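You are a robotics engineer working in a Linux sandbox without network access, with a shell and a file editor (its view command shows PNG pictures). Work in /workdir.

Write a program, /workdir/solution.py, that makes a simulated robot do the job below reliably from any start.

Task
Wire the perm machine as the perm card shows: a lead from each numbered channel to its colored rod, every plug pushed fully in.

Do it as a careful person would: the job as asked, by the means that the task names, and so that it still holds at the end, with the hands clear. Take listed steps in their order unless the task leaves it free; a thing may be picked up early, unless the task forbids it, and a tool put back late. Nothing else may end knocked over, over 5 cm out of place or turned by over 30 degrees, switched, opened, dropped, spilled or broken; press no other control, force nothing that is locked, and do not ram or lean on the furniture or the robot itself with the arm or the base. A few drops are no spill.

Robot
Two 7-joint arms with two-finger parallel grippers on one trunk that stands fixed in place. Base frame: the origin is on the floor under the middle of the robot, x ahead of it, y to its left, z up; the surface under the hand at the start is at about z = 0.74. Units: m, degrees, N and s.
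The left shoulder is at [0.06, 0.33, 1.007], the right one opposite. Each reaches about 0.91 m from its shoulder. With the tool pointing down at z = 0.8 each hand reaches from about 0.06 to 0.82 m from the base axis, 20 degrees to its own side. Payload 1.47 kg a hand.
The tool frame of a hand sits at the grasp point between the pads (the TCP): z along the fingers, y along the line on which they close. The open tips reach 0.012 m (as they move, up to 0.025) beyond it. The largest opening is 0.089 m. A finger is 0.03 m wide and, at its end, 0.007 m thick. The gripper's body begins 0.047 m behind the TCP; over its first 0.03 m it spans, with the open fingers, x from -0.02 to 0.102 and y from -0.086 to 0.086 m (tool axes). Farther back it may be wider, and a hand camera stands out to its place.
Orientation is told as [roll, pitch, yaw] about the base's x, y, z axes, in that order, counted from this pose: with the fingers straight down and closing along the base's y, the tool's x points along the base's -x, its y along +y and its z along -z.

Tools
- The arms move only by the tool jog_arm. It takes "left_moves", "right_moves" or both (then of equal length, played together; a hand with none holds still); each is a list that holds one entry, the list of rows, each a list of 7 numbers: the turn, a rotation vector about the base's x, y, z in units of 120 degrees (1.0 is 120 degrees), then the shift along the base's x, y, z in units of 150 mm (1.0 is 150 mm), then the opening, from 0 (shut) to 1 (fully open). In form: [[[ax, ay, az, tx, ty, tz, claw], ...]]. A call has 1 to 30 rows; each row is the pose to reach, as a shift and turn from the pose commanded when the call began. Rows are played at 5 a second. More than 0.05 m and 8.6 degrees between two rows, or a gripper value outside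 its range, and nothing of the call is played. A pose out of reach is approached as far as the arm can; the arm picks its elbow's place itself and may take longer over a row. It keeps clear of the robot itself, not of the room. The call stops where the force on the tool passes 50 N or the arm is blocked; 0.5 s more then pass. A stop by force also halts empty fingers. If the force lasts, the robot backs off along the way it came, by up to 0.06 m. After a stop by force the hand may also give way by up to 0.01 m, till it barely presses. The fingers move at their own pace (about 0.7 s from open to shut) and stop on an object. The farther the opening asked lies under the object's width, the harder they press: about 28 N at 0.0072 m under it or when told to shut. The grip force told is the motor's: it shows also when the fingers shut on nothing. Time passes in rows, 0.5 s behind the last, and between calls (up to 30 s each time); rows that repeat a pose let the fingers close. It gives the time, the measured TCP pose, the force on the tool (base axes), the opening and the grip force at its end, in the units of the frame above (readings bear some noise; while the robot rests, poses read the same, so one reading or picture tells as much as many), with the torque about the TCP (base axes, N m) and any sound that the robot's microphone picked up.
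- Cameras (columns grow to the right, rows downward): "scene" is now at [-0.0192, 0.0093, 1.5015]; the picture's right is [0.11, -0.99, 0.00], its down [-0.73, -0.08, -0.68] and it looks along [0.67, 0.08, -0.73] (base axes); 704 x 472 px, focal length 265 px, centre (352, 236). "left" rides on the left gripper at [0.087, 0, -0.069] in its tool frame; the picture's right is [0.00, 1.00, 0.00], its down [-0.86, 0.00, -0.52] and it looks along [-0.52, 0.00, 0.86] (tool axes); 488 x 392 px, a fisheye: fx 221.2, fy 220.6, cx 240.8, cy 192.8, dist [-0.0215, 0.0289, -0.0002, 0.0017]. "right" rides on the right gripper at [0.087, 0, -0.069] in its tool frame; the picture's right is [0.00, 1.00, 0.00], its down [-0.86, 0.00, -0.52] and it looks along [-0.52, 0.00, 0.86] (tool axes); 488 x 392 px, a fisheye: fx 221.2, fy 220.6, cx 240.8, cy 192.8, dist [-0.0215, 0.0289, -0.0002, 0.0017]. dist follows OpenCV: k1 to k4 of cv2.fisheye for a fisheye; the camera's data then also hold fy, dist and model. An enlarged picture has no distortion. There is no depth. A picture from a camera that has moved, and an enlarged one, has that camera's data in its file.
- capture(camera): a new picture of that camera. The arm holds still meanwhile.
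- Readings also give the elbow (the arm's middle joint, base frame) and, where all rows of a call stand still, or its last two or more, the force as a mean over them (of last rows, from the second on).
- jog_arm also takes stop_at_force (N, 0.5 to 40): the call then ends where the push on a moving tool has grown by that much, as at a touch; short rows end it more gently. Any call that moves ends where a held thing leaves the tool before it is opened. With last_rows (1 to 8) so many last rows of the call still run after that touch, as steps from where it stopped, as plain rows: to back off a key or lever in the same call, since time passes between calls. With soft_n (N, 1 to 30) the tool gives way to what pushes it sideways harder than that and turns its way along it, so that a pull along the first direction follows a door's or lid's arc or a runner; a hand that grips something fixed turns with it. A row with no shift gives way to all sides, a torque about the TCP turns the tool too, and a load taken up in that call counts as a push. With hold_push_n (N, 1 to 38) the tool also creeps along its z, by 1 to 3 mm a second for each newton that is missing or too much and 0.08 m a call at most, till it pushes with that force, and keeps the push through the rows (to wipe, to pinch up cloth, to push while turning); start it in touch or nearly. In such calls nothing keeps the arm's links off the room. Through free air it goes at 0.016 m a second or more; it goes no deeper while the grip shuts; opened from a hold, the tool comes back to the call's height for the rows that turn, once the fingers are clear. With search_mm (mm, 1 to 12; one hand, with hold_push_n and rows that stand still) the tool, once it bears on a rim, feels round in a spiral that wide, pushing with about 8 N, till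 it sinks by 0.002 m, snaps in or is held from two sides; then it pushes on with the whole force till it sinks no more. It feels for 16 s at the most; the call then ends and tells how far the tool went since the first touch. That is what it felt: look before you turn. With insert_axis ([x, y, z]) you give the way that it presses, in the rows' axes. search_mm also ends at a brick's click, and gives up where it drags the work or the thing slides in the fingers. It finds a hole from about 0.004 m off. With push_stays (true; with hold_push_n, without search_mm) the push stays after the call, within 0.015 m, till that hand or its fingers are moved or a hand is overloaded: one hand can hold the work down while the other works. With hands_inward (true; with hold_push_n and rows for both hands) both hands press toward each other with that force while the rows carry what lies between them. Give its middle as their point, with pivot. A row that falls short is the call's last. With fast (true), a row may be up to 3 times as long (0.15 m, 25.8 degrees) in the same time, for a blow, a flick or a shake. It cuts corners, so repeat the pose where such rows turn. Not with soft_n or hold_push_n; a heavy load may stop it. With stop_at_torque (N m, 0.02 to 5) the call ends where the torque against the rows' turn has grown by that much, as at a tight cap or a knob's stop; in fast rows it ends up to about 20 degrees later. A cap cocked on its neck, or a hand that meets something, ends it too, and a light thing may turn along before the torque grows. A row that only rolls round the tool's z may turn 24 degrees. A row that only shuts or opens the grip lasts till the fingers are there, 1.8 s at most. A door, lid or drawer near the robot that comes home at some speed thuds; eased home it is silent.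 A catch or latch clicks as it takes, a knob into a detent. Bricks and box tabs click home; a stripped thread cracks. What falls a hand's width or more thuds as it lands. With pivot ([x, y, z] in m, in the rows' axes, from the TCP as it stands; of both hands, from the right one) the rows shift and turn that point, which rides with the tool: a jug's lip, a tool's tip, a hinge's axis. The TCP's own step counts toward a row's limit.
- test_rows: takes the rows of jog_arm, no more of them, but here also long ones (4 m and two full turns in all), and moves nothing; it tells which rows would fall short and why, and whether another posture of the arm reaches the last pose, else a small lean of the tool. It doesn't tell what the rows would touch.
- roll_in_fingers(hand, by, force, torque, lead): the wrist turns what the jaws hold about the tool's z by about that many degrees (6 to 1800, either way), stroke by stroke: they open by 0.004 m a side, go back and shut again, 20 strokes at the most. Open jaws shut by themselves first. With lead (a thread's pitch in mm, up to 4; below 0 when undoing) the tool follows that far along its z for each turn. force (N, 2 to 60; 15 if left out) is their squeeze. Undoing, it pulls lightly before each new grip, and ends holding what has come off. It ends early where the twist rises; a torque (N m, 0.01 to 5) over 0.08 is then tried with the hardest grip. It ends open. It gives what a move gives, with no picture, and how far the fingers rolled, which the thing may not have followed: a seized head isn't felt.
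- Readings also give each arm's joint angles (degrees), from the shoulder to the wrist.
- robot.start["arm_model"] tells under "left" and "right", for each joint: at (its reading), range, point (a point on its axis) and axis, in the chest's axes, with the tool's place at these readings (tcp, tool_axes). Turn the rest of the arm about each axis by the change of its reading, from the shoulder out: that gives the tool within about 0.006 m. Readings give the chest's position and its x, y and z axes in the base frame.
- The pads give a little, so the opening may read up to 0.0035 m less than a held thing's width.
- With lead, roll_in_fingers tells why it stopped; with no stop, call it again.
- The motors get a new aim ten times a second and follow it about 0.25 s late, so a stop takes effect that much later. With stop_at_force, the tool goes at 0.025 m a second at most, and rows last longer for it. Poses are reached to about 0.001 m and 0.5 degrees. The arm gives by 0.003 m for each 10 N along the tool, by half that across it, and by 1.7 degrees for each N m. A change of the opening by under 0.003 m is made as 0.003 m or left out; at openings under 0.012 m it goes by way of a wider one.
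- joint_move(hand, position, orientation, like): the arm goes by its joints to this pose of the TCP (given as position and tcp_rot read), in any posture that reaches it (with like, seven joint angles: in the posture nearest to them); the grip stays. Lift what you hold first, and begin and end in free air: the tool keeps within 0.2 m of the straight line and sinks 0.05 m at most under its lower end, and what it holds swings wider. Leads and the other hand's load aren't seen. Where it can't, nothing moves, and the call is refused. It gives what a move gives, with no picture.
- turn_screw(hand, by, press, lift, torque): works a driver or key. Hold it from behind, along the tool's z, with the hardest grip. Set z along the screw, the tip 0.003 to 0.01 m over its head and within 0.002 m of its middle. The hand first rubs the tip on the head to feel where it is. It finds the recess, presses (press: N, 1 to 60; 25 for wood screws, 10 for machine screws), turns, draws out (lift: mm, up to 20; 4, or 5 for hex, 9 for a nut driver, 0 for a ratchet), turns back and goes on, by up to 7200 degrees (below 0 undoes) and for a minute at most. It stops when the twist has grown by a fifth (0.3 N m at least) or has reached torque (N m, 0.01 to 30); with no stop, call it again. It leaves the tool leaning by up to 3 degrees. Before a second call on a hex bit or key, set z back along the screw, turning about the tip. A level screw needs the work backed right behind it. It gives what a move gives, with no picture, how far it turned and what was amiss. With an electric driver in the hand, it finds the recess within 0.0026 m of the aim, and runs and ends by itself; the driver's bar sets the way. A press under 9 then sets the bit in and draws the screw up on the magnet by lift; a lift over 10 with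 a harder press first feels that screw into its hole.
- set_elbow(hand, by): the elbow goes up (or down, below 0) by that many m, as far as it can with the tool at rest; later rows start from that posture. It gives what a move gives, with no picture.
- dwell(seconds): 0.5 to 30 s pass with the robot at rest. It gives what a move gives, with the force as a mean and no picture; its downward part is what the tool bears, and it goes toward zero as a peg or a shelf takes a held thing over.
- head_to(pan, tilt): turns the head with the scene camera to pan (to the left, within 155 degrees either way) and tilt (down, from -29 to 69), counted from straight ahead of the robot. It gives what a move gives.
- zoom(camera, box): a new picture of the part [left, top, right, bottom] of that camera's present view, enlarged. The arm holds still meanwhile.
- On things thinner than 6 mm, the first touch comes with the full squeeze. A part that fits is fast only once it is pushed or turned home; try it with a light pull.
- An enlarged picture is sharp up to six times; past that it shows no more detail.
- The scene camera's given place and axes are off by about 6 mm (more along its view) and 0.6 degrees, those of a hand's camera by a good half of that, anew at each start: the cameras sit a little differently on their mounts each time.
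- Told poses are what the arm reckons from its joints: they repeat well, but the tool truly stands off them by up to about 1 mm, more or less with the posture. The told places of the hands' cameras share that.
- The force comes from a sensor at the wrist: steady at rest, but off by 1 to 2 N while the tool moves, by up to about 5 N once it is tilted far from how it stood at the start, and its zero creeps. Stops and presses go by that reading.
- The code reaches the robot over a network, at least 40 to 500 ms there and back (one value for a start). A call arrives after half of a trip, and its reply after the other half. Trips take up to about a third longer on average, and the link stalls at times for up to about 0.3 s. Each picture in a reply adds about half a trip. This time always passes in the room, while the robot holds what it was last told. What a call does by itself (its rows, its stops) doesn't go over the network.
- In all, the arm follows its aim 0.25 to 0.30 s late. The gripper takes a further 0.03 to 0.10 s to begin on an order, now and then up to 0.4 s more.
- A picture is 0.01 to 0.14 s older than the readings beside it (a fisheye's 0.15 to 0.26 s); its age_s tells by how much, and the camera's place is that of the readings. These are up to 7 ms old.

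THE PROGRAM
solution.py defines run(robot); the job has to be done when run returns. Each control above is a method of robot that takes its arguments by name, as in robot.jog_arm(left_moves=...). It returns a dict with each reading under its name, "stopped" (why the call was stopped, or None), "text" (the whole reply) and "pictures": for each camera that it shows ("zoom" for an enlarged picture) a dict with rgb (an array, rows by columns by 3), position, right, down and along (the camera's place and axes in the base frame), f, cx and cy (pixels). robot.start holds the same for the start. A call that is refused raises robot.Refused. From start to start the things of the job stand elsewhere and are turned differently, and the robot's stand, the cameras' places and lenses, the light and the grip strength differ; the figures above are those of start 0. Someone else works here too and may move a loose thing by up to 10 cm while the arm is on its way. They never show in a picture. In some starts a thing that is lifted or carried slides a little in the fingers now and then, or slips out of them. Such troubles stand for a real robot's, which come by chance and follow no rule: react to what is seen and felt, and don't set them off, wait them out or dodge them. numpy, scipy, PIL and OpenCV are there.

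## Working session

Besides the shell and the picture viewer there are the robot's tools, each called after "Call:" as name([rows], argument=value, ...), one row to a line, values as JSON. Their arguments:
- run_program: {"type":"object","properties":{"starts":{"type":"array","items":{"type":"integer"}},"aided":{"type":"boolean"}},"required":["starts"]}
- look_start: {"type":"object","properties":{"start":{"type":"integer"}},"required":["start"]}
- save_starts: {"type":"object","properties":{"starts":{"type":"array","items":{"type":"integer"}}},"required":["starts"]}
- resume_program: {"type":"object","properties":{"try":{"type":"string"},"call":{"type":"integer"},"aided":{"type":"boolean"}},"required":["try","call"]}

Start 0 reads:
clock: 0.0
left_position: [0.3706, 0.2771, 1.1051]
left_tcp_rot: [0.0, 0.0, 0.0]
left_ft_force: [0.0, 0.0, 0.0]
left_moment: [0.0, 0.0, 0.0]
left_gripper_width: 0.0888
left_gripper_force: 0.1
left_joint angles: [37.8, -33.5, -19.4, 122.5, -10.6, 89.5, -158.5]
left_elbow: [-0.024, 0.4178, 1.2789]
right_position: [0.3849, -0.0725, 1.1353]
right_tcp_rot: [0.0, 0.0, 0.0]
right_ft_force: [0.0, 0.0, 0.0]
right_moment: [0.0, 0.0, 0.0]
right_gripper_width: 0.0888
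right_gripper_force: 0.0
right_joint angles: [37.0, -10.9, 1.2, 100.8, 0.2, 90.1, -141.8]
right_elbow: [0.056, -0.3311, 1.3051]
chest position: [-0.0, -0.0, 1.007]
chest axes: [[1.0, -0.0002, 0.0], [0.0002, 1.0, 0.0], [0.0, 0.0, 1.0]]
head pan, tilt: [6.5, 47.3]
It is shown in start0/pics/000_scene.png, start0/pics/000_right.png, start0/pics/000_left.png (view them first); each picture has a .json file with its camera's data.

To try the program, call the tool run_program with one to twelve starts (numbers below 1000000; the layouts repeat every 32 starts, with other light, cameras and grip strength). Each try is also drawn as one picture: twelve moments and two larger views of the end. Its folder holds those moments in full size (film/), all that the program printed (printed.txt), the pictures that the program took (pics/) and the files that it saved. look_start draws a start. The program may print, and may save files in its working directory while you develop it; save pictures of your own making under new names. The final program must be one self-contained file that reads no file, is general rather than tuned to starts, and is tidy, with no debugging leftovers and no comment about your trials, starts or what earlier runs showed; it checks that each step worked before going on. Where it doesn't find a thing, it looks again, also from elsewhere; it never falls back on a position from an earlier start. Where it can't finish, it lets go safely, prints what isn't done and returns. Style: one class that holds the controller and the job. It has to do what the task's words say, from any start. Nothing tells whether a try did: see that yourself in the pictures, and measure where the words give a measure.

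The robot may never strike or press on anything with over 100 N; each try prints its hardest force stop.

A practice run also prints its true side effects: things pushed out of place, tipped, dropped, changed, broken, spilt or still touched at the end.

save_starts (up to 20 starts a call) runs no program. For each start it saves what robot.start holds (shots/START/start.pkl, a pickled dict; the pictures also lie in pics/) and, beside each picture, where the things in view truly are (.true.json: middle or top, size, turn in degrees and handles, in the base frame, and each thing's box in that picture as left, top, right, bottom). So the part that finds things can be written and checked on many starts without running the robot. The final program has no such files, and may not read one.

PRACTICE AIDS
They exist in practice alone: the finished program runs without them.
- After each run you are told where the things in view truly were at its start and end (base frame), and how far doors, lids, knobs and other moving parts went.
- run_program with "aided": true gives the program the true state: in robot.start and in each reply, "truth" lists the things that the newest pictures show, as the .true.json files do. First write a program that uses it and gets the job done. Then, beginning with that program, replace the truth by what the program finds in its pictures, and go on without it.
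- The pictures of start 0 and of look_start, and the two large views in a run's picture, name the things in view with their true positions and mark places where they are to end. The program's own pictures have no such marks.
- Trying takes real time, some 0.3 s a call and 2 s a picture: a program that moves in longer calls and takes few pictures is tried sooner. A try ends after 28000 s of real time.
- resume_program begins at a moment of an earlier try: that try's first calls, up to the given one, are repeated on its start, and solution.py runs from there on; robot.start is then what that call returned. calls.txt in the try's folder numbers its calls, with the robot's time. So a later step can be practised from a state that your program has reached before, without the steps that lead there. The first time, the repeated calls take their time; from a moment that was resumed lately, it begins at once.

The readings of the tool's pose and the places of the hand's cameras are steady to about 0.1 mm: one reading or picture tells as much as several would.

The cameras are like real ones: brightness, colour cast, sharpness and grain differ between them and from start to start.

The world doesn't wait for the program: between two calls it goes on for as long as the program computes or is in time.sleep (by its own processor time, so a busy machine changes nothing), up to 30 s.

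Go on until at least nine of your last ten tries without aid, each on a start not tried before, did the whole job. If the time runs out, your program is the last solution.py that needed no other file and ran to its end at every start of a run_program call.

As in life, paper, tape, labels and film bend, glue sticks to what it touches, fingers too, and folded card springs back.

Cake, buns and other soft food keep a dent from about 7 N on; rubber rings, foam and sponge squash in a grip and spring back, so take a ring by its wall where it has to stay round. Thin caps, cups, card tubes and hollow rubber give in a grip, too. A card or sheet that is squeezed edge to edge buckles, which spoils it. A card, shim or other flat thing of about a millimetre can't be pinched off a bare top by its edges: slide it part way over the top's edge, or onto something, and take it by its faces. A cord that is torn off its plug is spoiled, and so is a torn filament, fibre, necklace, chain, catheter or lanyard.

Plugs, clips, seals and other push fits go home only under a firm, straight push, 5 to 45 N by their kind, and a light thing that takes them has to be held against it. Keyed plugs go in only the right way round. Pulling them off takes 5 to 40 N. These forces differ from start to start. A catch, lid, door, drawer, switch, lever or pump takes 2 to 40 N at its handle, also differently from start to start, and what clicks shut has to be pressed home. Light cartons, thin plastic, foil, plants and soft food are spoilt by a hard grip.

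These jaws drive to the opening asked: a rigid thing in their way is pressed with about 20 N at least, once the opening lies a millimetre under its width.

```bash
cd /workdir; ls -laR . | head -50; cat start0/pics/*.json
```

```text
.:
total 16
drwxr-xr-x  4 agent agent 4096 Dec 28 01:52 .
drwxr-xr-x 22 root  root  4096 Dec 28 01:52 ..
drwxr-xr-x  2 agent agent 4096 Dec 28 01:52 pics
drwxr-xr-x  3 agent agent 4096 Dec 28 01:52 start0

./pics:
total 8
drwxr-xr-x 2 agent agent 4096 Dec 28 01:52 .
drwxr-xr-x 4 agent agent 4096 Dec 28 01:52 ..

./start0:
total 12
drwxr-xr-x 3 agent agent 4096 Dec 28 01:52 .
drwxr-xr-x 4 agent agent 4096 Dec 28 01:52 ..
drwxr-xr-x 2 agent agent 4096 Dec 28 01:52 pics

./start0/pics:
total 1104
drwxr-xr-x 2 agent agent   4096 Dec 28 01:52 .
drwxr-xr-x 3 agent agent   4096 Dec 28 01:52 ..
-rw-r--r-- 1 agent agent    273 Jan  1  1970 000_left.json
-rw-r--r-- 1 agent agent 310373 Jan  1  1970 000_left.png
-rw-r--r-- 1 agent agent    272 Jan  1  1970 000_right.json
-rw-r--r-- 1 agent agent 296103 Jan  1  1970 000_right.png
-rw-r--r-- 1 agent agent    198 Jan  1  1970 000_scene.json
-rw-r--r-- 1 agent agent 498556 Jan  1  1970 000_scene.png
{"position": [0.2849, 0.2769, 1.1735], "right": [0.0006, 1.0, -0.0018], "down": [0.8558, 0.0004, 0.5173], "along": [0.5173, -0.0018, -0.8558], "f": 221.2, "cx": 240.8, "cy": 192.8, "fy": 220.6, "dist": [-0.0215, 0.0289, -0.0002, 0.0017], "model": "fisheye", "age_s": 0.234}{"position": [0.2978, -0.0736, 1.2054], "right": [-0.0001, 1.0, -0.0024], "down": [0.856, 0.0014, 0.5171], "along": [0.5171, -0.002, -0.856], "f": 221.2, "cx": 240.8, "cy": 192.8, "fy": 220.6, "dist": [-0.0215, 0.0289, -0.0002, 0.0017], "model": "fisheye", "age_s": 0.224}{"position": [-0.0192, 0.0093, 1.5015], "right": [0.1123, -0.9937, 0.0],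 "down": [-0.7302, -0.0825, -0.6783], "along": [0.674, 0.0762, -0.7348], "f": 265.0, "cx": 352.0, "cy": 236.0, "age_s": 0.085}
```

View /workdir/start0/pics/000_scene.png

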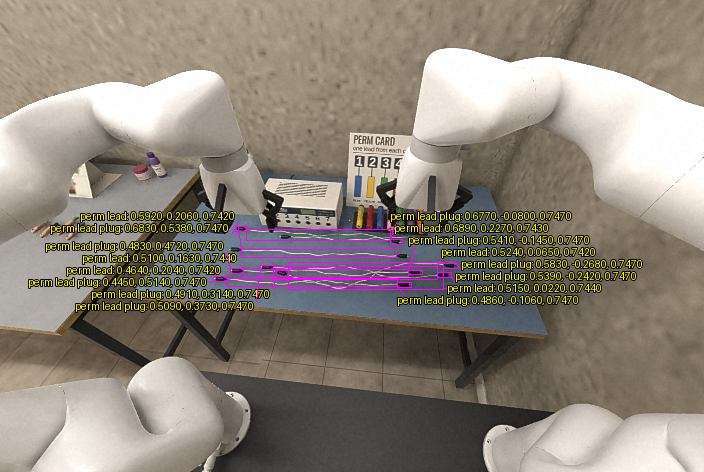

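View /workdir/start0/pics/000_right.png

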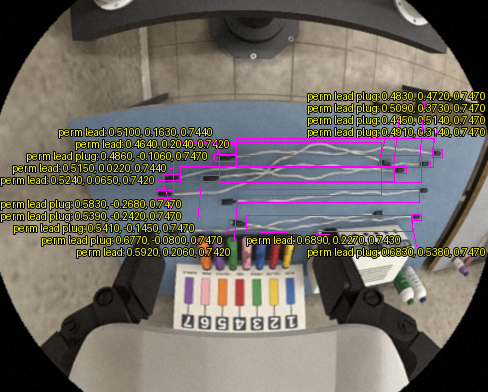

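View /workdir/start0/pics/000_left.png

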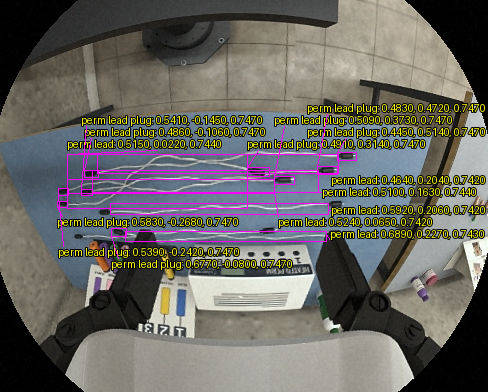

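Call:
save_starts(starts=[0,1,2,3,4,5,6,7,8,9,10,11,12,13,14,15])

```text
shots/0: start.pkl, pics/000_scene.true.json, pics/000_right.true.json, pics/000_left.true.json
shots/1: start.pkl, pics/000_scene.true.json, pics/000_right.true.json, pics/000_left.true.json
shots/2: start.pkl, pics/000_scene.true.json, pics/000_right.true.json, pics/000_left.true.json
shots/3: start.pkl, pics/000_scene.true.json, pics/000_right.true.json, pics/000_left.true.json
shots/4: start.pkl, pics/000_scene.true.json, pics/000_right.true.json, pics/000_left.true.json
shots/5: start.pkl, pics/000_scene.true.json, pics/000_right.true.json, pics/000_left.true.json
shots/6: start.pkl, pics/000_scene.true.json, pics/000_right.true.json, pics/000_left.true.json
shots/7: start.pkl, pics/000_scene.true.json, pics/000_right.true.json, pics/000_left.true.json
shots/8: start.pkl, pics/000_scene.true.json, pics/000_right.true.json, pics/000_left.true.json
shots/9: start.pkl, pics/000_scene.true.json, pics/000_right.true.json, pics/000_left.true.json
shots/10: start.pkl, pics/000_scene.true.json, pics/000_right.true.json, pics/000_left.true.json
shots/11: start.pkl, pics/000_scene.true.json, pics/000_right.true.json, pics/000_left.true.json
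shots/12: start.pkl, pics/000_scene.true.json, pics/000_right.true.json, pics/000_left.true.json
shots/13: start.pkl, pics/000_scene.true.json, pics/000_right.true.json, pics/000_left.true.json
shots/14: start.pkl, pics/000_scene.true.json, pics/000_right.true.json, pics/000_left.true.json
shots/15: start.pkl, pics/000_scene.true.json, pics/000_right.true.json, pics/000_left.true.json
```

Call:
look_start(start=1)

```text
clock: 0.0
left_position: [0.4357, 0.4082, 1.0809]
left_tcp_rot: [0.0, 0.0, 0.0]
left_ft_force: [0.0, 0.0, 0.0]
left_moment: [0.0, 0.0, 0.0]
left_gripper_width: 0.0888
left_gripper_force: 0.0
left_joint angles: [-28.9, -19.0, 14.2, 116.8, 4.6, 81.8, 163.8]
left_elbow: [0.025, 0.296, 1.3009]
right_position: [0.4619, -0.0262, 1.113]
right_tcp_rot: [0.0, 0.0, 0.0]
right_ft_force: [0.0, 0.0, 0.0]
right_moment: [0.0, 0.0, 0.0]
right_gripper_width: 0.0888
right_gripper_force: 0.1
right_joint angles: [25.8, 6.2, 12.3, 85.6, -1.3, 88.3, -141.9]
right_elbow: [0.13, -0.2843, 1.2932]
chest position: [-0.0, 0.0, 1.0069]
chest axes: [[1.0, -0.0002, 0.0], [0.0002, 1.0, 0.0], [0.0, 0.0, 1.0]]
head pan, tilt: [15.9, 54.5]
pictures: runs/002_start1/pics/000_scene.png, runs/002_start1/pics/000_right.png, runs/002_start1/pics/000_left.png
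```

```bash
cd /workdir; ls -R shots/0 runs; cat shots/0/pics/000_scene.true.json; python3 -c "
import pickle
d=pickle.load(open('shots/0/start.pkl','rb'))
for k,v in d.items():
    if k!='pictures': print(k, repr(v)[:3000])
print(d['pictures'].keys(), d['pictures']['scene'].keys(), d['pictures']['left'].keys())
"; nproc; free -g; python3 --version; pip list 2>/dev/null
```

```text
runs:
002_start1

runs/002_start1:
pics

runs/002_start1/pics:
000_left.json
000_left.png
000_right.json
000_right.png
000_scene.json
000_scene.png

shots/0:
pics
start.pkl

shots/0/pics:
000_left.json
000_left.png
000_left.true.json
000_right.json
000_right.png
000_right.true.json
000_scene.json
000_scene.png
000_scene.true.json
{"time_s": 0.0, "things": [{"name": "perm lead", "centre": [0.515, 0.022, 0.744], "corners": [[0.585, -0.247, 0.747], [0.486, 0.293, 0.747], [0.486, 0.293, 0.747], [0.585, -0.247, 0.747]], "top_z": 0.747, "box": [288, 262, 443, 289]}, {"name": "perm lead plug", "centre": [0.491, 0.314, 0.747], "size": [0.014, 0.014, 0.048], "yaw": -9.0, "tilt": 90, "foot_top_z": [0.74, 0.754], "box": [276, 270, 288, 276]}, {"name": "perm lead plug", "centre": [0.583, -0.268, 0.747], "size": [0.014, 0.014, 0.048], "yaw": 158.0, "tilt": 90, "foot_top_z": [0.74, 0.754], "box": [443, 263, 457, 268]}, {"name": "perm lead", "centre": [0.464, 0.204, 0.742], "corners": [[0.485, -0.084, 0.747], [0.447, 0.492, 0.747], [0.447, 0.492, 0.747], [0.485, -0.084, 0.747]], "top_z": 0.747, "box": [227, 278, 397, 286]}, {"name": "perm lead plug", "centre": [0.445, 0.514, 0.747], "size": [0.014, 0.014, 0.048], "yaw": 164.0, "tilt": 90, "foot_top_z": [0.74, 0.754], "box": [213, 276, 227, 281]}, {"name": "perm lead plug", "centre": [0.486, -0.106, 0.747], "size": [0.014, 0.014, 0.048], "yaw": 22.0, "tilt":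 90, "foot_top_z": [0.74, 0.754], "box": [397, 282, 411, 287]}, {"name": "perm lead", "centre": [0.524, 0.065, 0.742], "corners": [[0.536, -0.22, 0.747], [0.511, 0.352, 0.747], [0.511, 0.352, 0.747], [0.536, -0.22, 0.747]], "top_z": 0.747, "box": [273, 266, 437, 279]}, {"name": "perm lead plug", "centre": [0.509, 0.373, 0.747], "size": [0.014, 0.014, 0.048], "yaw": 168.0, "tilt": 90, "foot_top_z": [0.74, 0.754], "box": [260, 265, 273, 269]}, {"name": "perm lead plug", "centre": [0.539, -0.242, 0.747], "size": [0.014, 0.014, 0.048], "yaw": 30.0, "tilt": 90, "foot_top_z": [0.74, 0.754], "box": [437, 272, 451, 277]}, {"name": "perm lead", "centre": [0.51, 0.163, 0.744], "corners": [[0.539, -0.123, 0.747], [0.485, 0.451, 0.747], [0.485, 0.451, 0.747], [0.539, -0.123, 0.747]], "top_z": 0.75, "box": [243, 269, 408, 276]}, {"name": "perm lead plug", "centre": [0.483, 0.472, 0.747], "size": [0.014, 0.014, 0.048], "yaw": 165.0, "tilt": 90, "foot_top_z": [0.74, 0.754], "box": [230, 268, 243, 273]}, {"name": "perm lead plug", "centre": [0.541, -0.145, 0.747], "size": [0.014, 0.014, 0.048], "yaw": 174.0, "tilt": 90, "foot_top_z": [0.74, 0.754], "box": [408, 270, 422, 274]}, {"name": "perm lead", "centre": [0.689, 0.227, 0.743], "corners": [[0.682, -0.059, 0.748], [0.682, 0.516, 0.747], [0.682, 0.516, 0.747], [0.682, -0.059, 0.748]], "top_z": 0.748, "box": [246, 229, 390, 240]}, {"name": "perm lead plug", "centre": [0.683, 0.538, 0.747], "size": [0.014, 0.014, 0.048], "yaw": 25.0, "tilt": 90, "foot_top_z": [0.74, 0.754], "box": [235, 226, 246, 231]}, {"name": "perm lead plug", "centre": [0.677, -0.08, 0.747], "size": [0.014, 0.014, 0.048], "yaw": -113.0, "tilt": 88, "foot_top_z": [0.74, 0.755], "box": [390, 239, 402, 244]}, {"name": "perm lead", "centre": [0.592, 0.206, 0.742], "corners":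 [[0.607, -0.083, 0.747], [0.576, 0.494, 0.747], [0.576, 0.494, 0.747], [0.607, -0.083, 0.747]], "top_z": 0.747, "box": [241, 249, 396, 257]}]}stopped None
text 'clock: 0.0\nleft_position: [0.3706, 0.2771, 1.1051]\nleft_tcp_rot: [0.0, 0.0, 0.0]\nleft_ft_force: [0.0, 0.0, 0.0]\nleft_moment: [0.0, 0.0, 0.0]\nleft_gripper_width: 0.0888\nleft_gripper_force: 0.1\nleft_joint angles: [37.8, -33.5, -19.4, 122.5, -10.6, 89.5, -158.5]\nleft_elbow: [-0.024, 0.4178, 1.2789]\nright_position: [0.3849, -0.0725, 1.1353]\nright_tcp_rot: [0.0, 0.0, 0.0]\nright_ft_force: [0.0, 0.0, 0.0]\nright_moment: [0.0, 0.0, 0.0]\nright_gripper_width: 0.0888\nright_gripper_force: 0.0\nright_joint angles: [37.0, -10.9, 1.2, 100.8, 0.2, 90.1, -141.8]\nright_elbow: [0.056, -0.3311, 1.3051]\nchest position: [-0.0, -0.0, 1.007]\nchest axes: [[1.0, -0.0002, 0.0], [0.0002, 1.0, 0.0], [0.0, 0.0, 1.0]]\nhead pan, tilt: [6.5, 47.3]'
clock 0.0
left_position [0.3706, 0.2771, 1.1051]
left_tcp_rot [0.0, 0.0, 0.0]
left_ft_force [0.0, 0.0, 0.0]
left_moment [0.0, 0.0, 0.0]
left_gripper_width 0.0888
left_gripper_force 0.1
left_joint angles [37.8, -33.5, -19.4, 122.5, -10.6, 89.5, -158.5]
left_elbow [-0.024, 0.4178, 1.2789]
right_position [0.3849, -0.0725, 1.1353]
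right_tcp_rot [0.0, 0.0, 0.0]
right_ft_force [0.0, 0.0, 0.0]
right_moment [0.0, 0.0, 0.0]
right_gripper_width 0.0888
right_gripper_force 0.0
right_joint angles [37.0, -10.9, 1.2, 100.8, 0.2, 90.1, -141.8]
right_elbow [0.056, -0.3311, 1.3051]
chest position [-0.0, -0.0, 1.007]
chest axes [[1.0, -0.0002, 0.0], [0.0002, 1.0, 0.0], [0.0, 0.0, 1.0]]
head pan, tilt [6.5, 47.3]
arm_model {'left': {'at': [37.75, -33.51, -19.39, 122.49, -10.56, 89.51, -158.53], 'range': [[-175.0, 175.0], [-116.0, 118.0], [-175.0, 175.0], [-3.0, 181.0], [-175.0, 175.0], [-95.0, 178.0], [-175.0, 175.0]], 'point': [[0.06, 0.33, 0.0], [0.06, 0.33, 0.0], [-0.0679, 0.429, 0.2443], [-0.0246, 0.4175, 0.2716], [0.2999, 0.3051, 0.3449], [0.2999, 0.3051, 0.3449], [0.3706, 0.2772, 0.2479]], 'axis': [[0.0, 0.0, -1.0], [0.6122, 0.7907, 0.0], [0.4365, -0.338, -0.8338], [0.3586, 0.9153, -0.1833], [-0.9305, 0.3662, 0.0086], [0.3663, 0.9305, -0.0001], [0.0001, 0.0001, 1.0]], 'slides': [False, False, False, False, False, False, False], 'tcp': [0.3706, 0.2772, 0.0981], 'tool_axes': [[-1.0, 0.0003, 0.0001], [0.0003, 1.0, -0.0001], [-0.0001, -0.0001, -1.0]]}, 'right': {'at': [37.03, -10.89, 1.2, 100.83, 0.21, 90.11, -141.81], 'range': [[-175.0, 175.0], [-116.0, 118.0], [-175.0, 175.0], [-3.0, 181.0], [-175.0, 175.0], [-95.0, 178.0], [-175.0, 175.0]], 'point': [[0.06, -0.33, 0.0], [0.06, -0.33, 0.0], [0.0158, -0.3633, 0.2877], [0.0563, -0.3314, 0.2976], [0.3252, -0.1194, 0.3755], [0.3252, -0.1194, 0.3755], [0.3849, -0.0725, 0.2784]], 'axis': [[0.0, 0.0, 1.0], [-0.6022, 0.7984, 0.0], [-0.1509, -0.1138, 0.982], [-0.6184, 0.7858, -0.0039], [0.7858, 0.6184, 0.001], [-0.6184, 0.7858, -0.0003], [-0.0005, -0.0008, -1.0]], 'slides': [False, False, False, False, False, False, False], 'tcp': [0.3848, -0.0726, 0.1286], 'tool_axes':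 [[-1.0, -0.0003, 0.0005], [-0.0003, 1.0, -0.0008], [-0.0005, -0.0008, -1.0]]}}
dict_keys(['scene', 'right', 'left']) dict_keys(['position', 'right', 'down', 'along', 'f', 'cx', 'cy', 'age_s', 'rgb']) dict_keys(['position', 'right', 'down', 'along', 'f', 'cx', 'cy', 'fy', 'dist', 'model', 'age_s', 'rgb'])
2
               total        used        free      shared  buff/cache   available
Mem:               3           0           3           0           0           3
Swap:              0           0           0
Python 3.13.15
```

View /workdir/runs/002_start1/pics/000_scene.png

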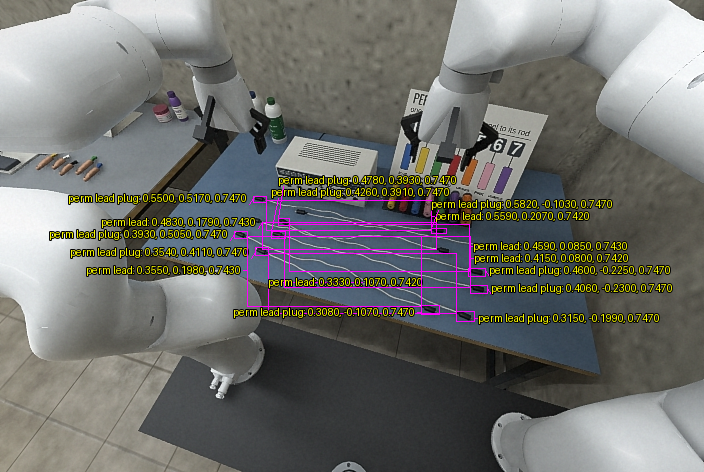

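```bash
cd /workdir; python3 -c "
import cv2, scipy, numpy, PIL
print(cv2.__version__, scipy.__version__, numpy.__version__, PIL.__version__)
import pickle, numpy as np
ims=[]
for s in range(16):
    d=pickle.load(open(f'shots/{s}/start.pkl','rb'))
    ims.append(d['pictures']['scene']['rgb'])
    print(s,d['left_position'],d['right_position'],d['head pan, tilt'],d['pictures']['scene']['position'],d['pictures']['scene']['f'], d['chest position'])
for k in range(2):
    a=np.vstack([np.hstack([im[60:400,100:620] for im in ims[8*k+3*r:8*k+3*r+3][:3]]+[np.zeros((340,520,3),np.uint8)]*0) for r in range(2)])
    cv2.imwrite(f'pics/m{k}.png',a[:,:,::-1])
"
cat > solution.py <<'E'
import numpy as np
def run(robot):
    r=robot.zoom(camera='scene',box=[230,110,470,270])
    print(r['text'])
    print({k:v for k,v in r['pictures']['zoom'].items() if k!='rgb'}, r['pictures']['zoom']['rgb'].shape)
    r=robot.zoom(camera='scene',box=[255,165,365,240])
    r=robot.zoom(camera='scene',box=[330,165,440,240])
    r=robot.zoom(camera='right',box=[160,220,320,340])
    print(r['text'])
    print({k:v for k,v in r['pictures']['zoom'].items() if k!='rgb'}, r['pictures']['zoom']['rgb'].shape)
    r=robot.zoom(camera='left',box=[180,220,340,340])
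    r=robot.zoom(camera='left',box=[300,140,370,200])
E
```

```text
4.12.0 1.16.1 2.3.5 12.3.0
0 [0.3706, 0.2771, 1.1051] [0.3849, -0.0725, 1.1353] [6.5, 47.3] [-0.0192  0.0093  1.5015] 265.0 [-0.0, -0.0, 1.007]
1 [0.4357, 0.4082, 1.0809] [0.4619, -0.0262, 1.113] [15.9, 54.5] [-0.029   0.0209  1.4914] 286.6 [-0.0, 0.0, 1.0069]
2 [0.344, 0.1873, 1.1038] [0.4395, -0.1452, 1.0594] [0.3, 51.3] [-2.2500e-02  5.0000e-04  1.4959e+00] 305.3 [-0.0001, -0.0001, 1.0069]
3 [0.3851, 0.0699, 1.128] [0.4155, -0.204, 1.0819] [-4.5, 55.1] [-0.0254 -0.006   1.4886] 327.8 [0.0, 0.0, 1.0069]
4 [0.3739, 0.2737, 1.1037] [0.3809, -0.0902, 1.1397] [11.1, 51.3] [-0.024   0.0152  1.4959] 296.1 [0.0001, 0.0002, 1.0069]
5 [0.4024, 0.339, 1.1428] [0.4627, -0.0134, 1.0813] [13.1, 53.6] [-0.027   0.0174  1.4927] 281.4 [0.0, 0.0, 1.007]
6 [0.4016, 0.2309, 1.0996] [0.3825, -0.0854, 1.1308] [0.6, 48.7] [-1.9900e-02  9.0000e-04  1.4995e+00] 304.1 [-0.0001, -0.0001, 1.0071]
7 [0.3725, 0.2732, 1.1152] [0.3871, -0.0579, 1.0592] [5.6, 54.3] [-0.0262  0.0074  1.4917] 349.6 [0.0, -0.0, 1.007]
8 [0.3781, 0.2655, 1.0914] [0.3687, -0.1331, 1.1336] [0.5, 51.6] [-2.2800e-02  7.0000e-04  1.4954e+00] 338.0 [0.0, 0.0, 1.007]
9 [0.3813, 0.2628, 1.1108] [0.453, -0.0946, 1.0441] [4.1, 50.8] [-0.0222  0.0058  1.4965] 282.3 [-0.0002, 0.0, 1.0072]
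10 [0.3463, 0.183, 1.1071] [0.4555, -0.0825, 1.0423] [7.8, 54.2] [-0.0264  0.0104  1.4919] 359.2 [-0.0, 0.0001, 1.0071]
11 [0.4136, 0.2083, 1.09] [0.4331, -0.1627, 1.0458] [4.3, 53.0] [-0.0246  0.0058  1.4935] 266.2 [-0.0001, 0.0, 1.0071]
12 [0.3815, 0.3171, 1.0783] [0.3893, -0.0404, 1.0686] [14.4, 54.5] [-0.0284  0.0188  1.4914] 314.7 [0.0, -0.0, 1.007]
13 [0.3305, 0.2104, 1.1325] [0.3797, -0.0927, 1.122] [10.1, 54.2] [-0.0268  0.0135  1.4919] 299.2 [-0.0001, -0.0001, 1.0069]
14 [0.3853, 0.2562, 1.1343] [0.3898, -0.037, 1.0665] [10.9, 56.2] [-0.0292  0.0141  1.4893] 310.4 [0.0002, -0.0001, 1.0071]
15 [0.3256, 0.2175, 1.1493] [0.4576, -0.0715, 1.048] [6.5, 50.9] [-0.0226  0.009   1.4964] 363.2 [-0.0001, 0.0001, 1.0071]
```

Call:
run_program(starts=[0], aided=true)

```text
start 0: the program ran to its end; ended at 2 s after 6 calls; force stops 0; side effects: none; picture: runs/003_start0/film.png
truly, at the start (base frame, m): perm lead middle [0.515, 0.022, 0.744]; perm lead plug middle [0.491, 0.314, 0.747], turned -9.0 degrees; perm lead plug middle [0.583, -0.268, 0.747], turned 158.0 degrees; perm lead middle [0.464, 0.204, 0.742]; perm lead plug middle [0.445, 0.514, 0.747], turned 164.0 degrees; perm lead plug middle [0.486, -0.106, 0.747], turned 22.0 degrees; perm lead middle [0.524, 0.065, 0.742]; perm lead plug middle [0.509, 0.373, 0.747], turned 168.0 degrees; perm lead plug middle [0.539, -0.242, 0.747], turned 30.0 degrees; perm lead middle [0.51, 0.163, 0.744]; perm lead plug middle [0.483, 0.472, 0.747], turned 165.0 degrees; perm lead plug middle [0.541, -0.145, 0.747], turned 174.0 degrees; perm lead middle [0.689, 0.227, 0.743]; perm lead plug middle [0.683, 0.538, 0.747], turned 25.0 degrees; perm lead plug middle [0.677, -0.08, 0.747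], turned -113.0 degrees; perm lead middle [0.592, 0.206, 0.742]
truly, at the end (base frame, m): perm lead middle [0.515, 0.022, 0.744]; perm lead plug middle [0.491, 0.314, 0.747], turned -9.0 degrees; perm lead plug middle [0.583, -0.268, 0.747], turned 158.0 degrees; perm lead middle [0.464, 0.204, 0.742]; perm lead plug middle [0.445, 0.514, 0.747], turned 164.0 degrees; perm lead plug middle [0.486, -0.106, 0.747], turned 22.0 degrees; perm lead middle [0.524, 0.065, 0.742]; perm lead plug middle [0.509, 0.373, 0.747], turned 168.0 degrees; perm lead plug middle [0.539, -0.242, 0.747], turned 30.0 degrees; perm lead middle [0.51, 0.163, 0.744]; perm lead plug middle [0.483, 0.472, 0.747], turned 165.0 degrees; perm lead plug middle [0.541, -0.145, 0.747], turned 174.0 degrees; perm lead middle [0.689, 0.227, 0.743]; perm lead plug middle [0.683, 0.538, 0.747], turned 25.0 degrees; perm lead plug middle [0.677, -0.08, 0.747], turned -113.0 degrees; perm lead middle [0.592, 0.206, 0.742]
2.93 times; it has an f, cx and cy of its own
{'position': array([-0.0192,  0.0093,  1.5015]), 'right': array([ 0.1126, -0.9936,  0.    ]), 'down': array([-0.7301, -0.0827, -0.6783]), 'along': array([ 0.674 ,  0.0763, -0.7348]), 'f': 777.5, 'cx': 357.9, 'cy': 370.9, 'age_s': 0.081} (472, 704, 3)
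2.43 times; it has an f, cx and cy of its own
{'position': array([ 0.2978, -0.0735,  1.2054]), 'right': array([-2.0e-04,  1.0e+00, -2.4e-03]), 'down': array([0.856 , 0.0015, 0.5171]), 'along': array([ 0.5171, -0.002 , -0.856 ]), 'f': 537.5, 'cx': 246.5, 'cy': -14.7, 'age_s': 0.23} (488, 488, 3)
```

View /workdir/pics/m0.png

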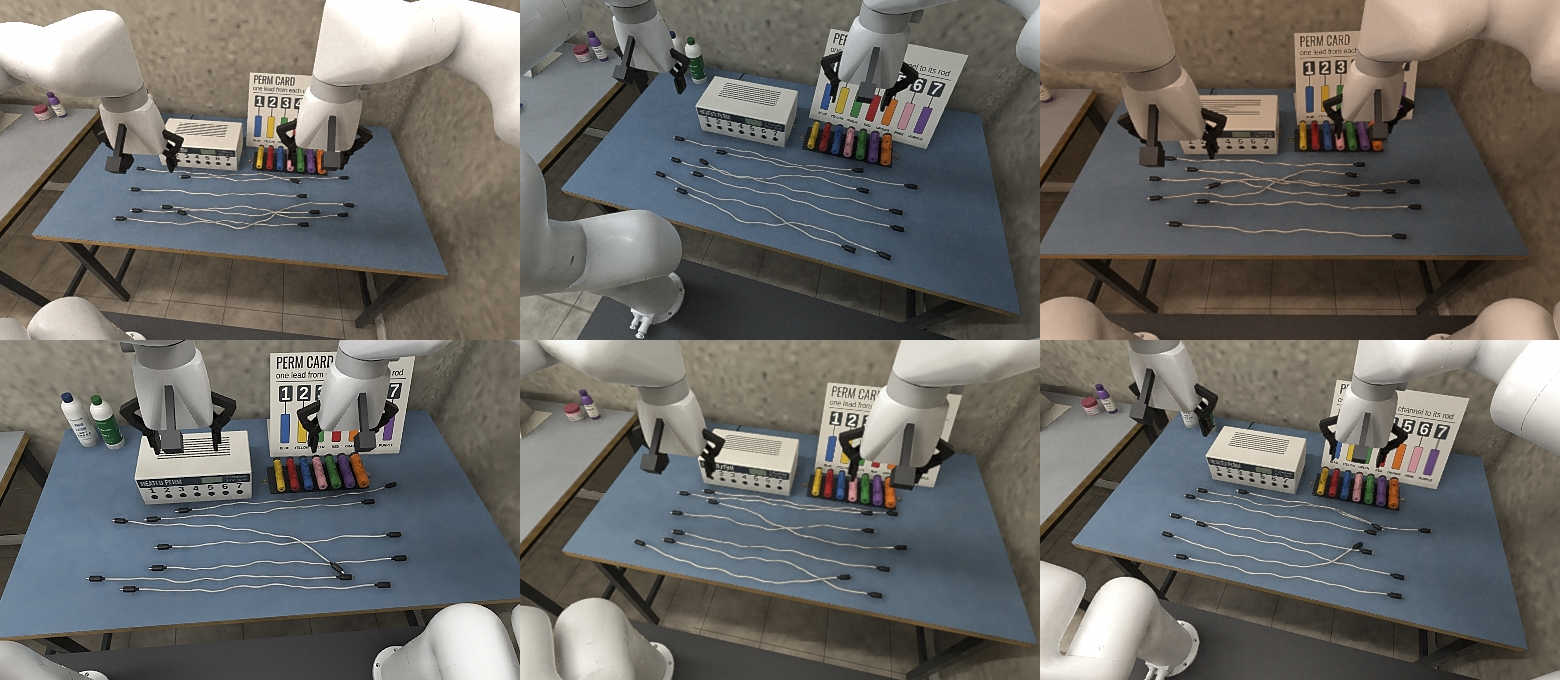

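```bash
cd /workdir; ls -R runs/003_start0; cat runs/003_start0/calls.txt
```

```text
runs/003_start0:
calls.txt
film
film.png
pics
printed.txt
solution.py

runs/003_start0/film:
00_0s.png
01_0s.png
02_0s.png
03_0s.png
04_0s.png
05_0s.png
06_2s.png
07_2s.png
08_2s.png
09_2s.png
10_2s.png
11_2s.png

runs/003_start0/pics:
000_left.json
000_left.png
000_right.json
000_right.png
000_scene.json
000_scene.png
001_zoom.json
001_zoom.png
002_zoom.json
002_zoom.png
003_zoom.json
003_zoom.png
004_zoom.json
004_zoom.png
005_zoom.json
005_zoom.png
006_zoom.json
006_zoom.png
1 0.1 s zoom
2 0.4 s zoom
3 0.7 s zoom
4 0.9 s zoom
5 1.2 s zoom
6 1.5 s zoom
```

View /workdir/runs/003_start0/film.png

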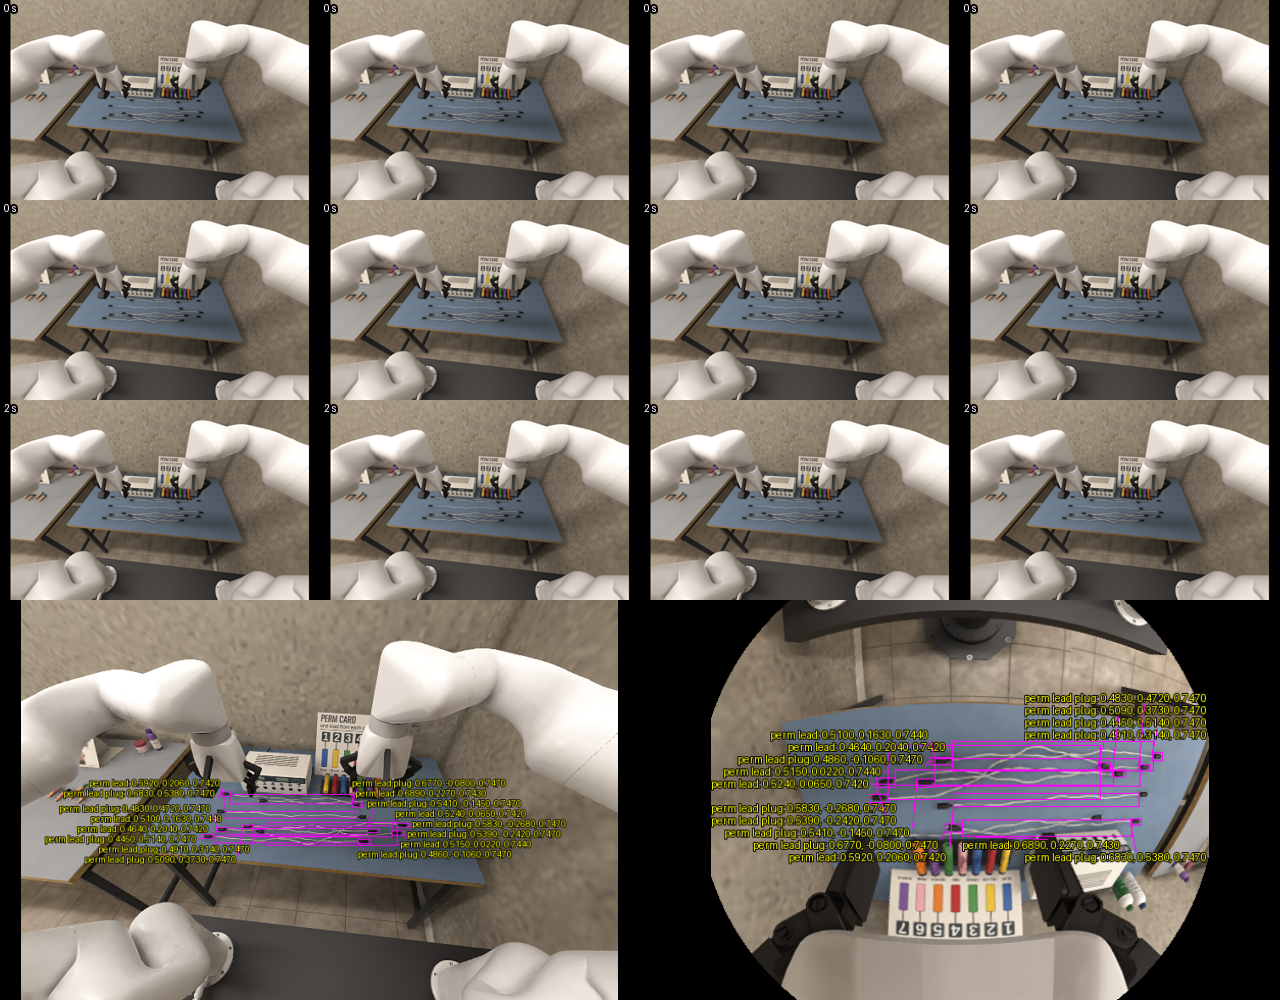

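```bash
cd /workdir; cat > mont.py <<'E'
import sys, cv2, numpy as np
def mont(files,out,cols=3,scale=1.0,label=True):
    ims=[cv2.imread(f) if isinstance(f,str) else f for f in files]
    if scale!=1: ims=[cv2.resize(i,None,fx=scale,fy=scale,interpolation=cv2.INTER_AREA if scale<1 else cv2.INTER_CUBIC) for i in ims]
    h=max(i.shape[0] for i in ims); w=max(i.shape[1] for i in ims)
    rows=(len(ims)+cols-1)//cols
    a=np.zeros((rows*h,cols*w,3),np.uint8)
    for k,i in enumerate(ims):
        a[k//cols*h:k//cols*h+i.shape[0],k%cols*w:k%cols*w+i.shape[1]]=i
        if label and isinstance(files[k],str): cv2.putText(a,files[k].split('/')[-1],(k%cols*w+3,k//cols*h+14),0,0.45,(0,255,255),1)
    cv2.imwrite(out,a)
if __name__=='__main__':
    mont(sys.argv[4:],sys.argv[1],int(sys.argv[2]),float(sys.argv[3]))
E
python3 mont.py pics/a.png 3 1 runs/003_start0/pics/00[1-6]_zoom.png
```

```text
(no output)
```

View /workdir/pics/a.png

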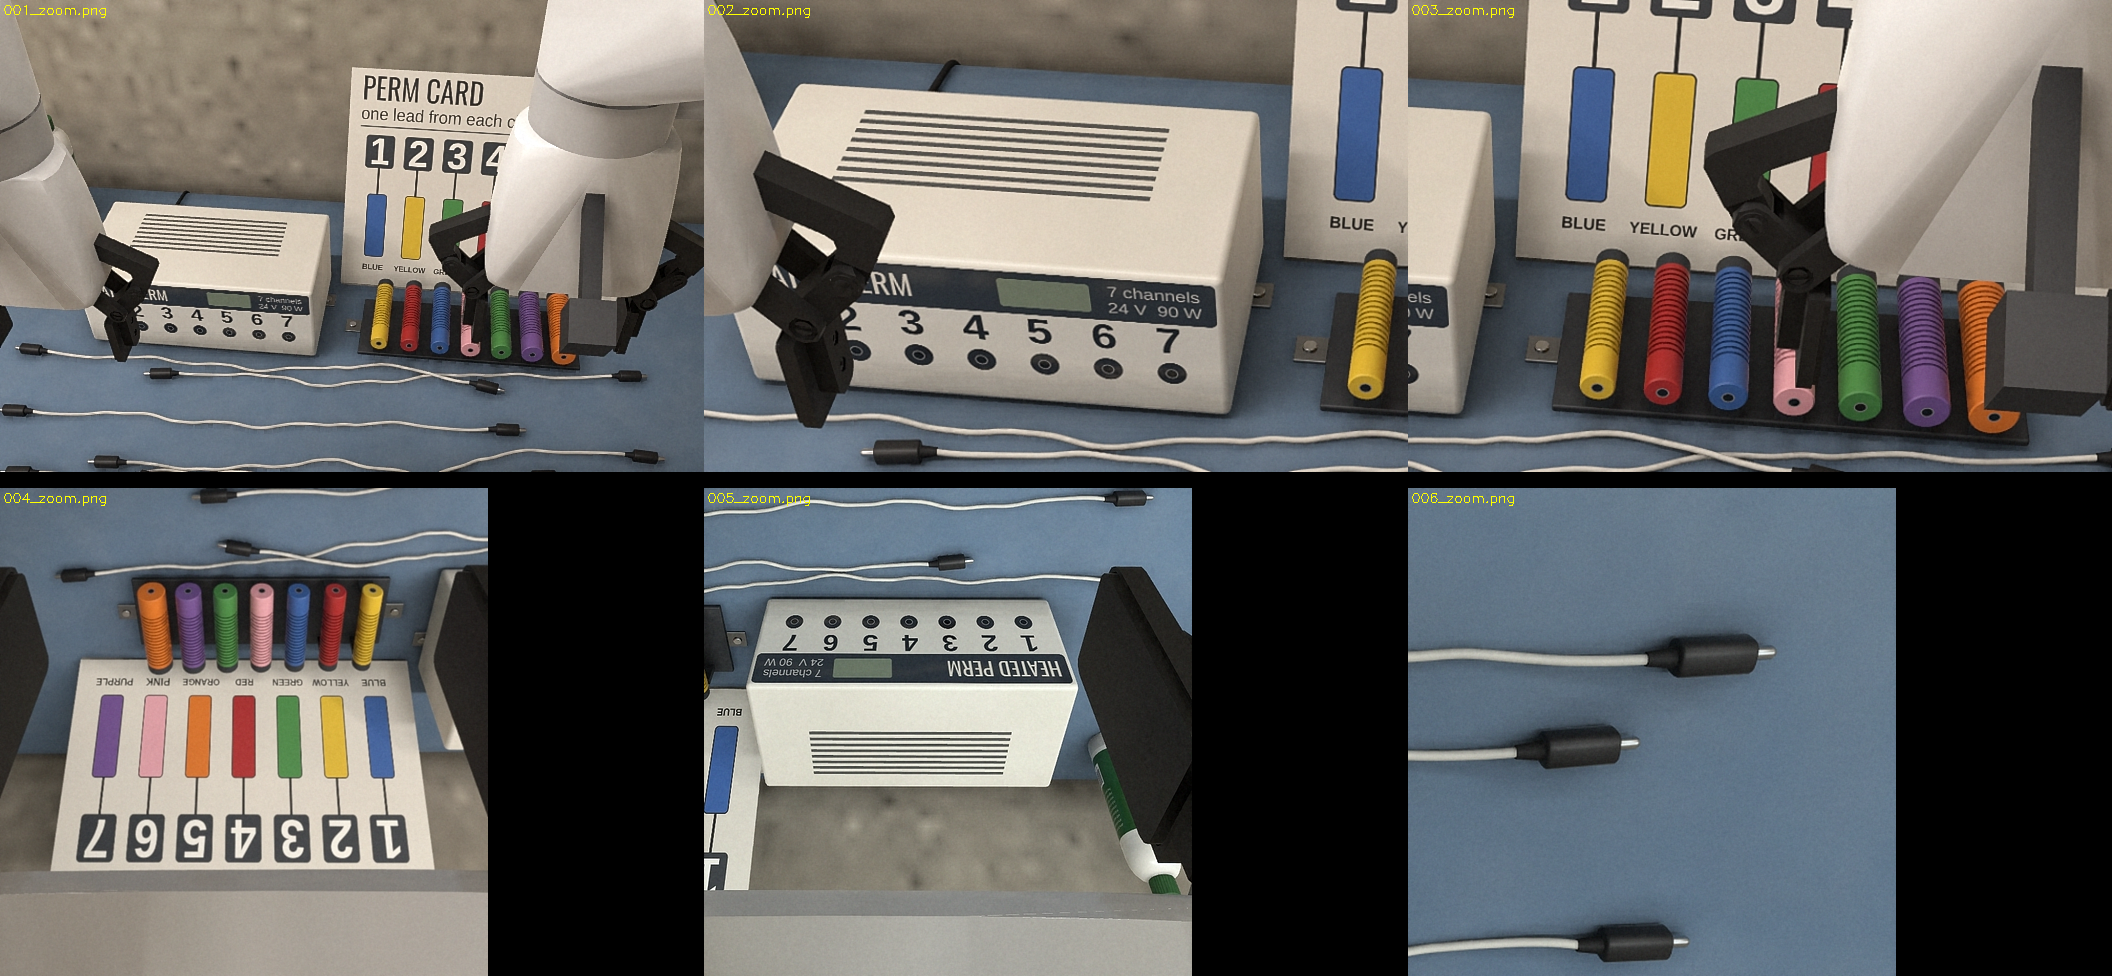

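```bash
cd /workdir; python3 -c "
import cv2, pickle, numpy as np
from mont import mont
ims=[]
for s in range(6,16):
    d=pickle.load(open(f'shots/{s}/start.pkl','rb'))
    ims.append(d['pictures']['scene']['rgb'][80:370,110:610,::-1].copy())
mont(ims,'pics/a.png',3)
import json
for s in range(16):
    T={}
    for c in ['scene','left','right']:
        for t in json.load(open(f'shots/{s}/pics/000_{c}.true.json'))['things']:
            T[(t['name'],tuple(t['centre']))]=t
    P=np.array([k[1] for k in T if 'plug' in k[0]])
    L=P[P[:,1]>0.1];R=P[P[:,1]<=0.1]
    print(s,set(k[0] for k in T),len(L),len(R),L.min(0),L.max(0),R.min(0),R.max(0))
"
```

```text
0 {'perm lead plug', 'perm lead'} 5 5 [0.445 0.314 0.747] [0.683 0.538 0.747] [ 0.486 -0.268  0.747] [ 0.677 -0.08   0.747]
1 {'perm lead plug', 'perm lead'} 5 5 [0.354 0.391 0.747] [0.55  0.517 0.747] [ 0.308 -0.23   0.747] [ 0.582 -0.103  0.747]
2 {'perm lead plug', 'perm lead'} 5 5 [0.397 0.242 0.747] [0.641 0.43  0.747] [ 0.361 -0.375  0.747] [ 0.616 -0.186  0.747]
3 {'perm lead plug', 'perm lead'} 5 5 [0.301 0.196 0.747] [0.509 0.357 0.747] [ 0.265 -0.425  0.747] [ 0.405 -0.248  0.747]
4 {'perm lead plug', 'perm lead'} 5 5 [0.38  0.378 0.747] [0.624 0.51  0.747] [ 0.356 -0.242  0.747] [ 0.653 -0.101  0.747]
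5 {'perm lead plug', 'perm lead'} 5 5 [0.293 0.333 0.747] [0.578 0.511 0.747] [ 0.32  -0.286  0.747] [ 0.56  -0.082  0.748]
6 {'perm lead plug', 'perm lead'} 5 5 [0.436 0.21  0.747] [0.681 0.493 0.747] [ 0.462 -0.399  0.747] [ 0.693 -0.115  0.747]
7 {'perm lead plug', 'perm lead'} 5 5 [0.308 0.335 0.747] [0.474 0.485 0.747] [ 0.288 -0.284  0.747] [ 0.51  -0.135  0.747]
8 {'perm lead plug', 'perm lead'} 5 5 [0.366 0.32  0.747] [0.527 0.394 0.747] [ 0.382 -0.301  0.747] [ 0.521 -0.222  0.747]
9 {'perm lead plug', 'perm lead'} 5 5 [0.372 0.245 0.747] [0.538 0.463 0.747] [ 0.358 -0.363  0.747] [ 0.547 -0.156  0.747]
10 {'perm lead plug', 'perm lead'} 5 5 [0.332 0.259 0.747] [0.489 0.405 0.747] [ 0.309 -0.357  0.747] [ 0.506 -0.215  0.747]
11 {'perm lead plug', 'perm lead'} 5 5 [0.317 0.165 0.747] [0.524 0.381 0.747] [ 0.377 -0.435  0.747] [ 0.586 -0.238  0.747]
12 {'perm lead plug', 'perm lead'} 5 5 [0.318 0.39  0.747] [0.475 0.554 0.747] [ 0.262 -0.229  0.747] [ 0.58  -0.025  0.747]
13 {'perm lead plug', 'perm lead'} 5 5 [0.318 0.276 0.747] [0.573 0.497 0.747] [ 0.29  -0.341  0.747] [ 0.598 -0.124  0.747]
14 {'perm lead plug', 'perm lead'} 5 5 [0.259 0.338 0.747] [0.414 0.481 0.747] [ 0.238 -0.282  0.747] [ 0.409 -0.14   0.747]
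15 {'perm lead plug', 'perm lead'} 5 5 [0.39  0.291 0.747] [0.632 0.493 0.747] [ 0.347 -0.329  0.747] [ 0.628 -0.129  0.747]
```

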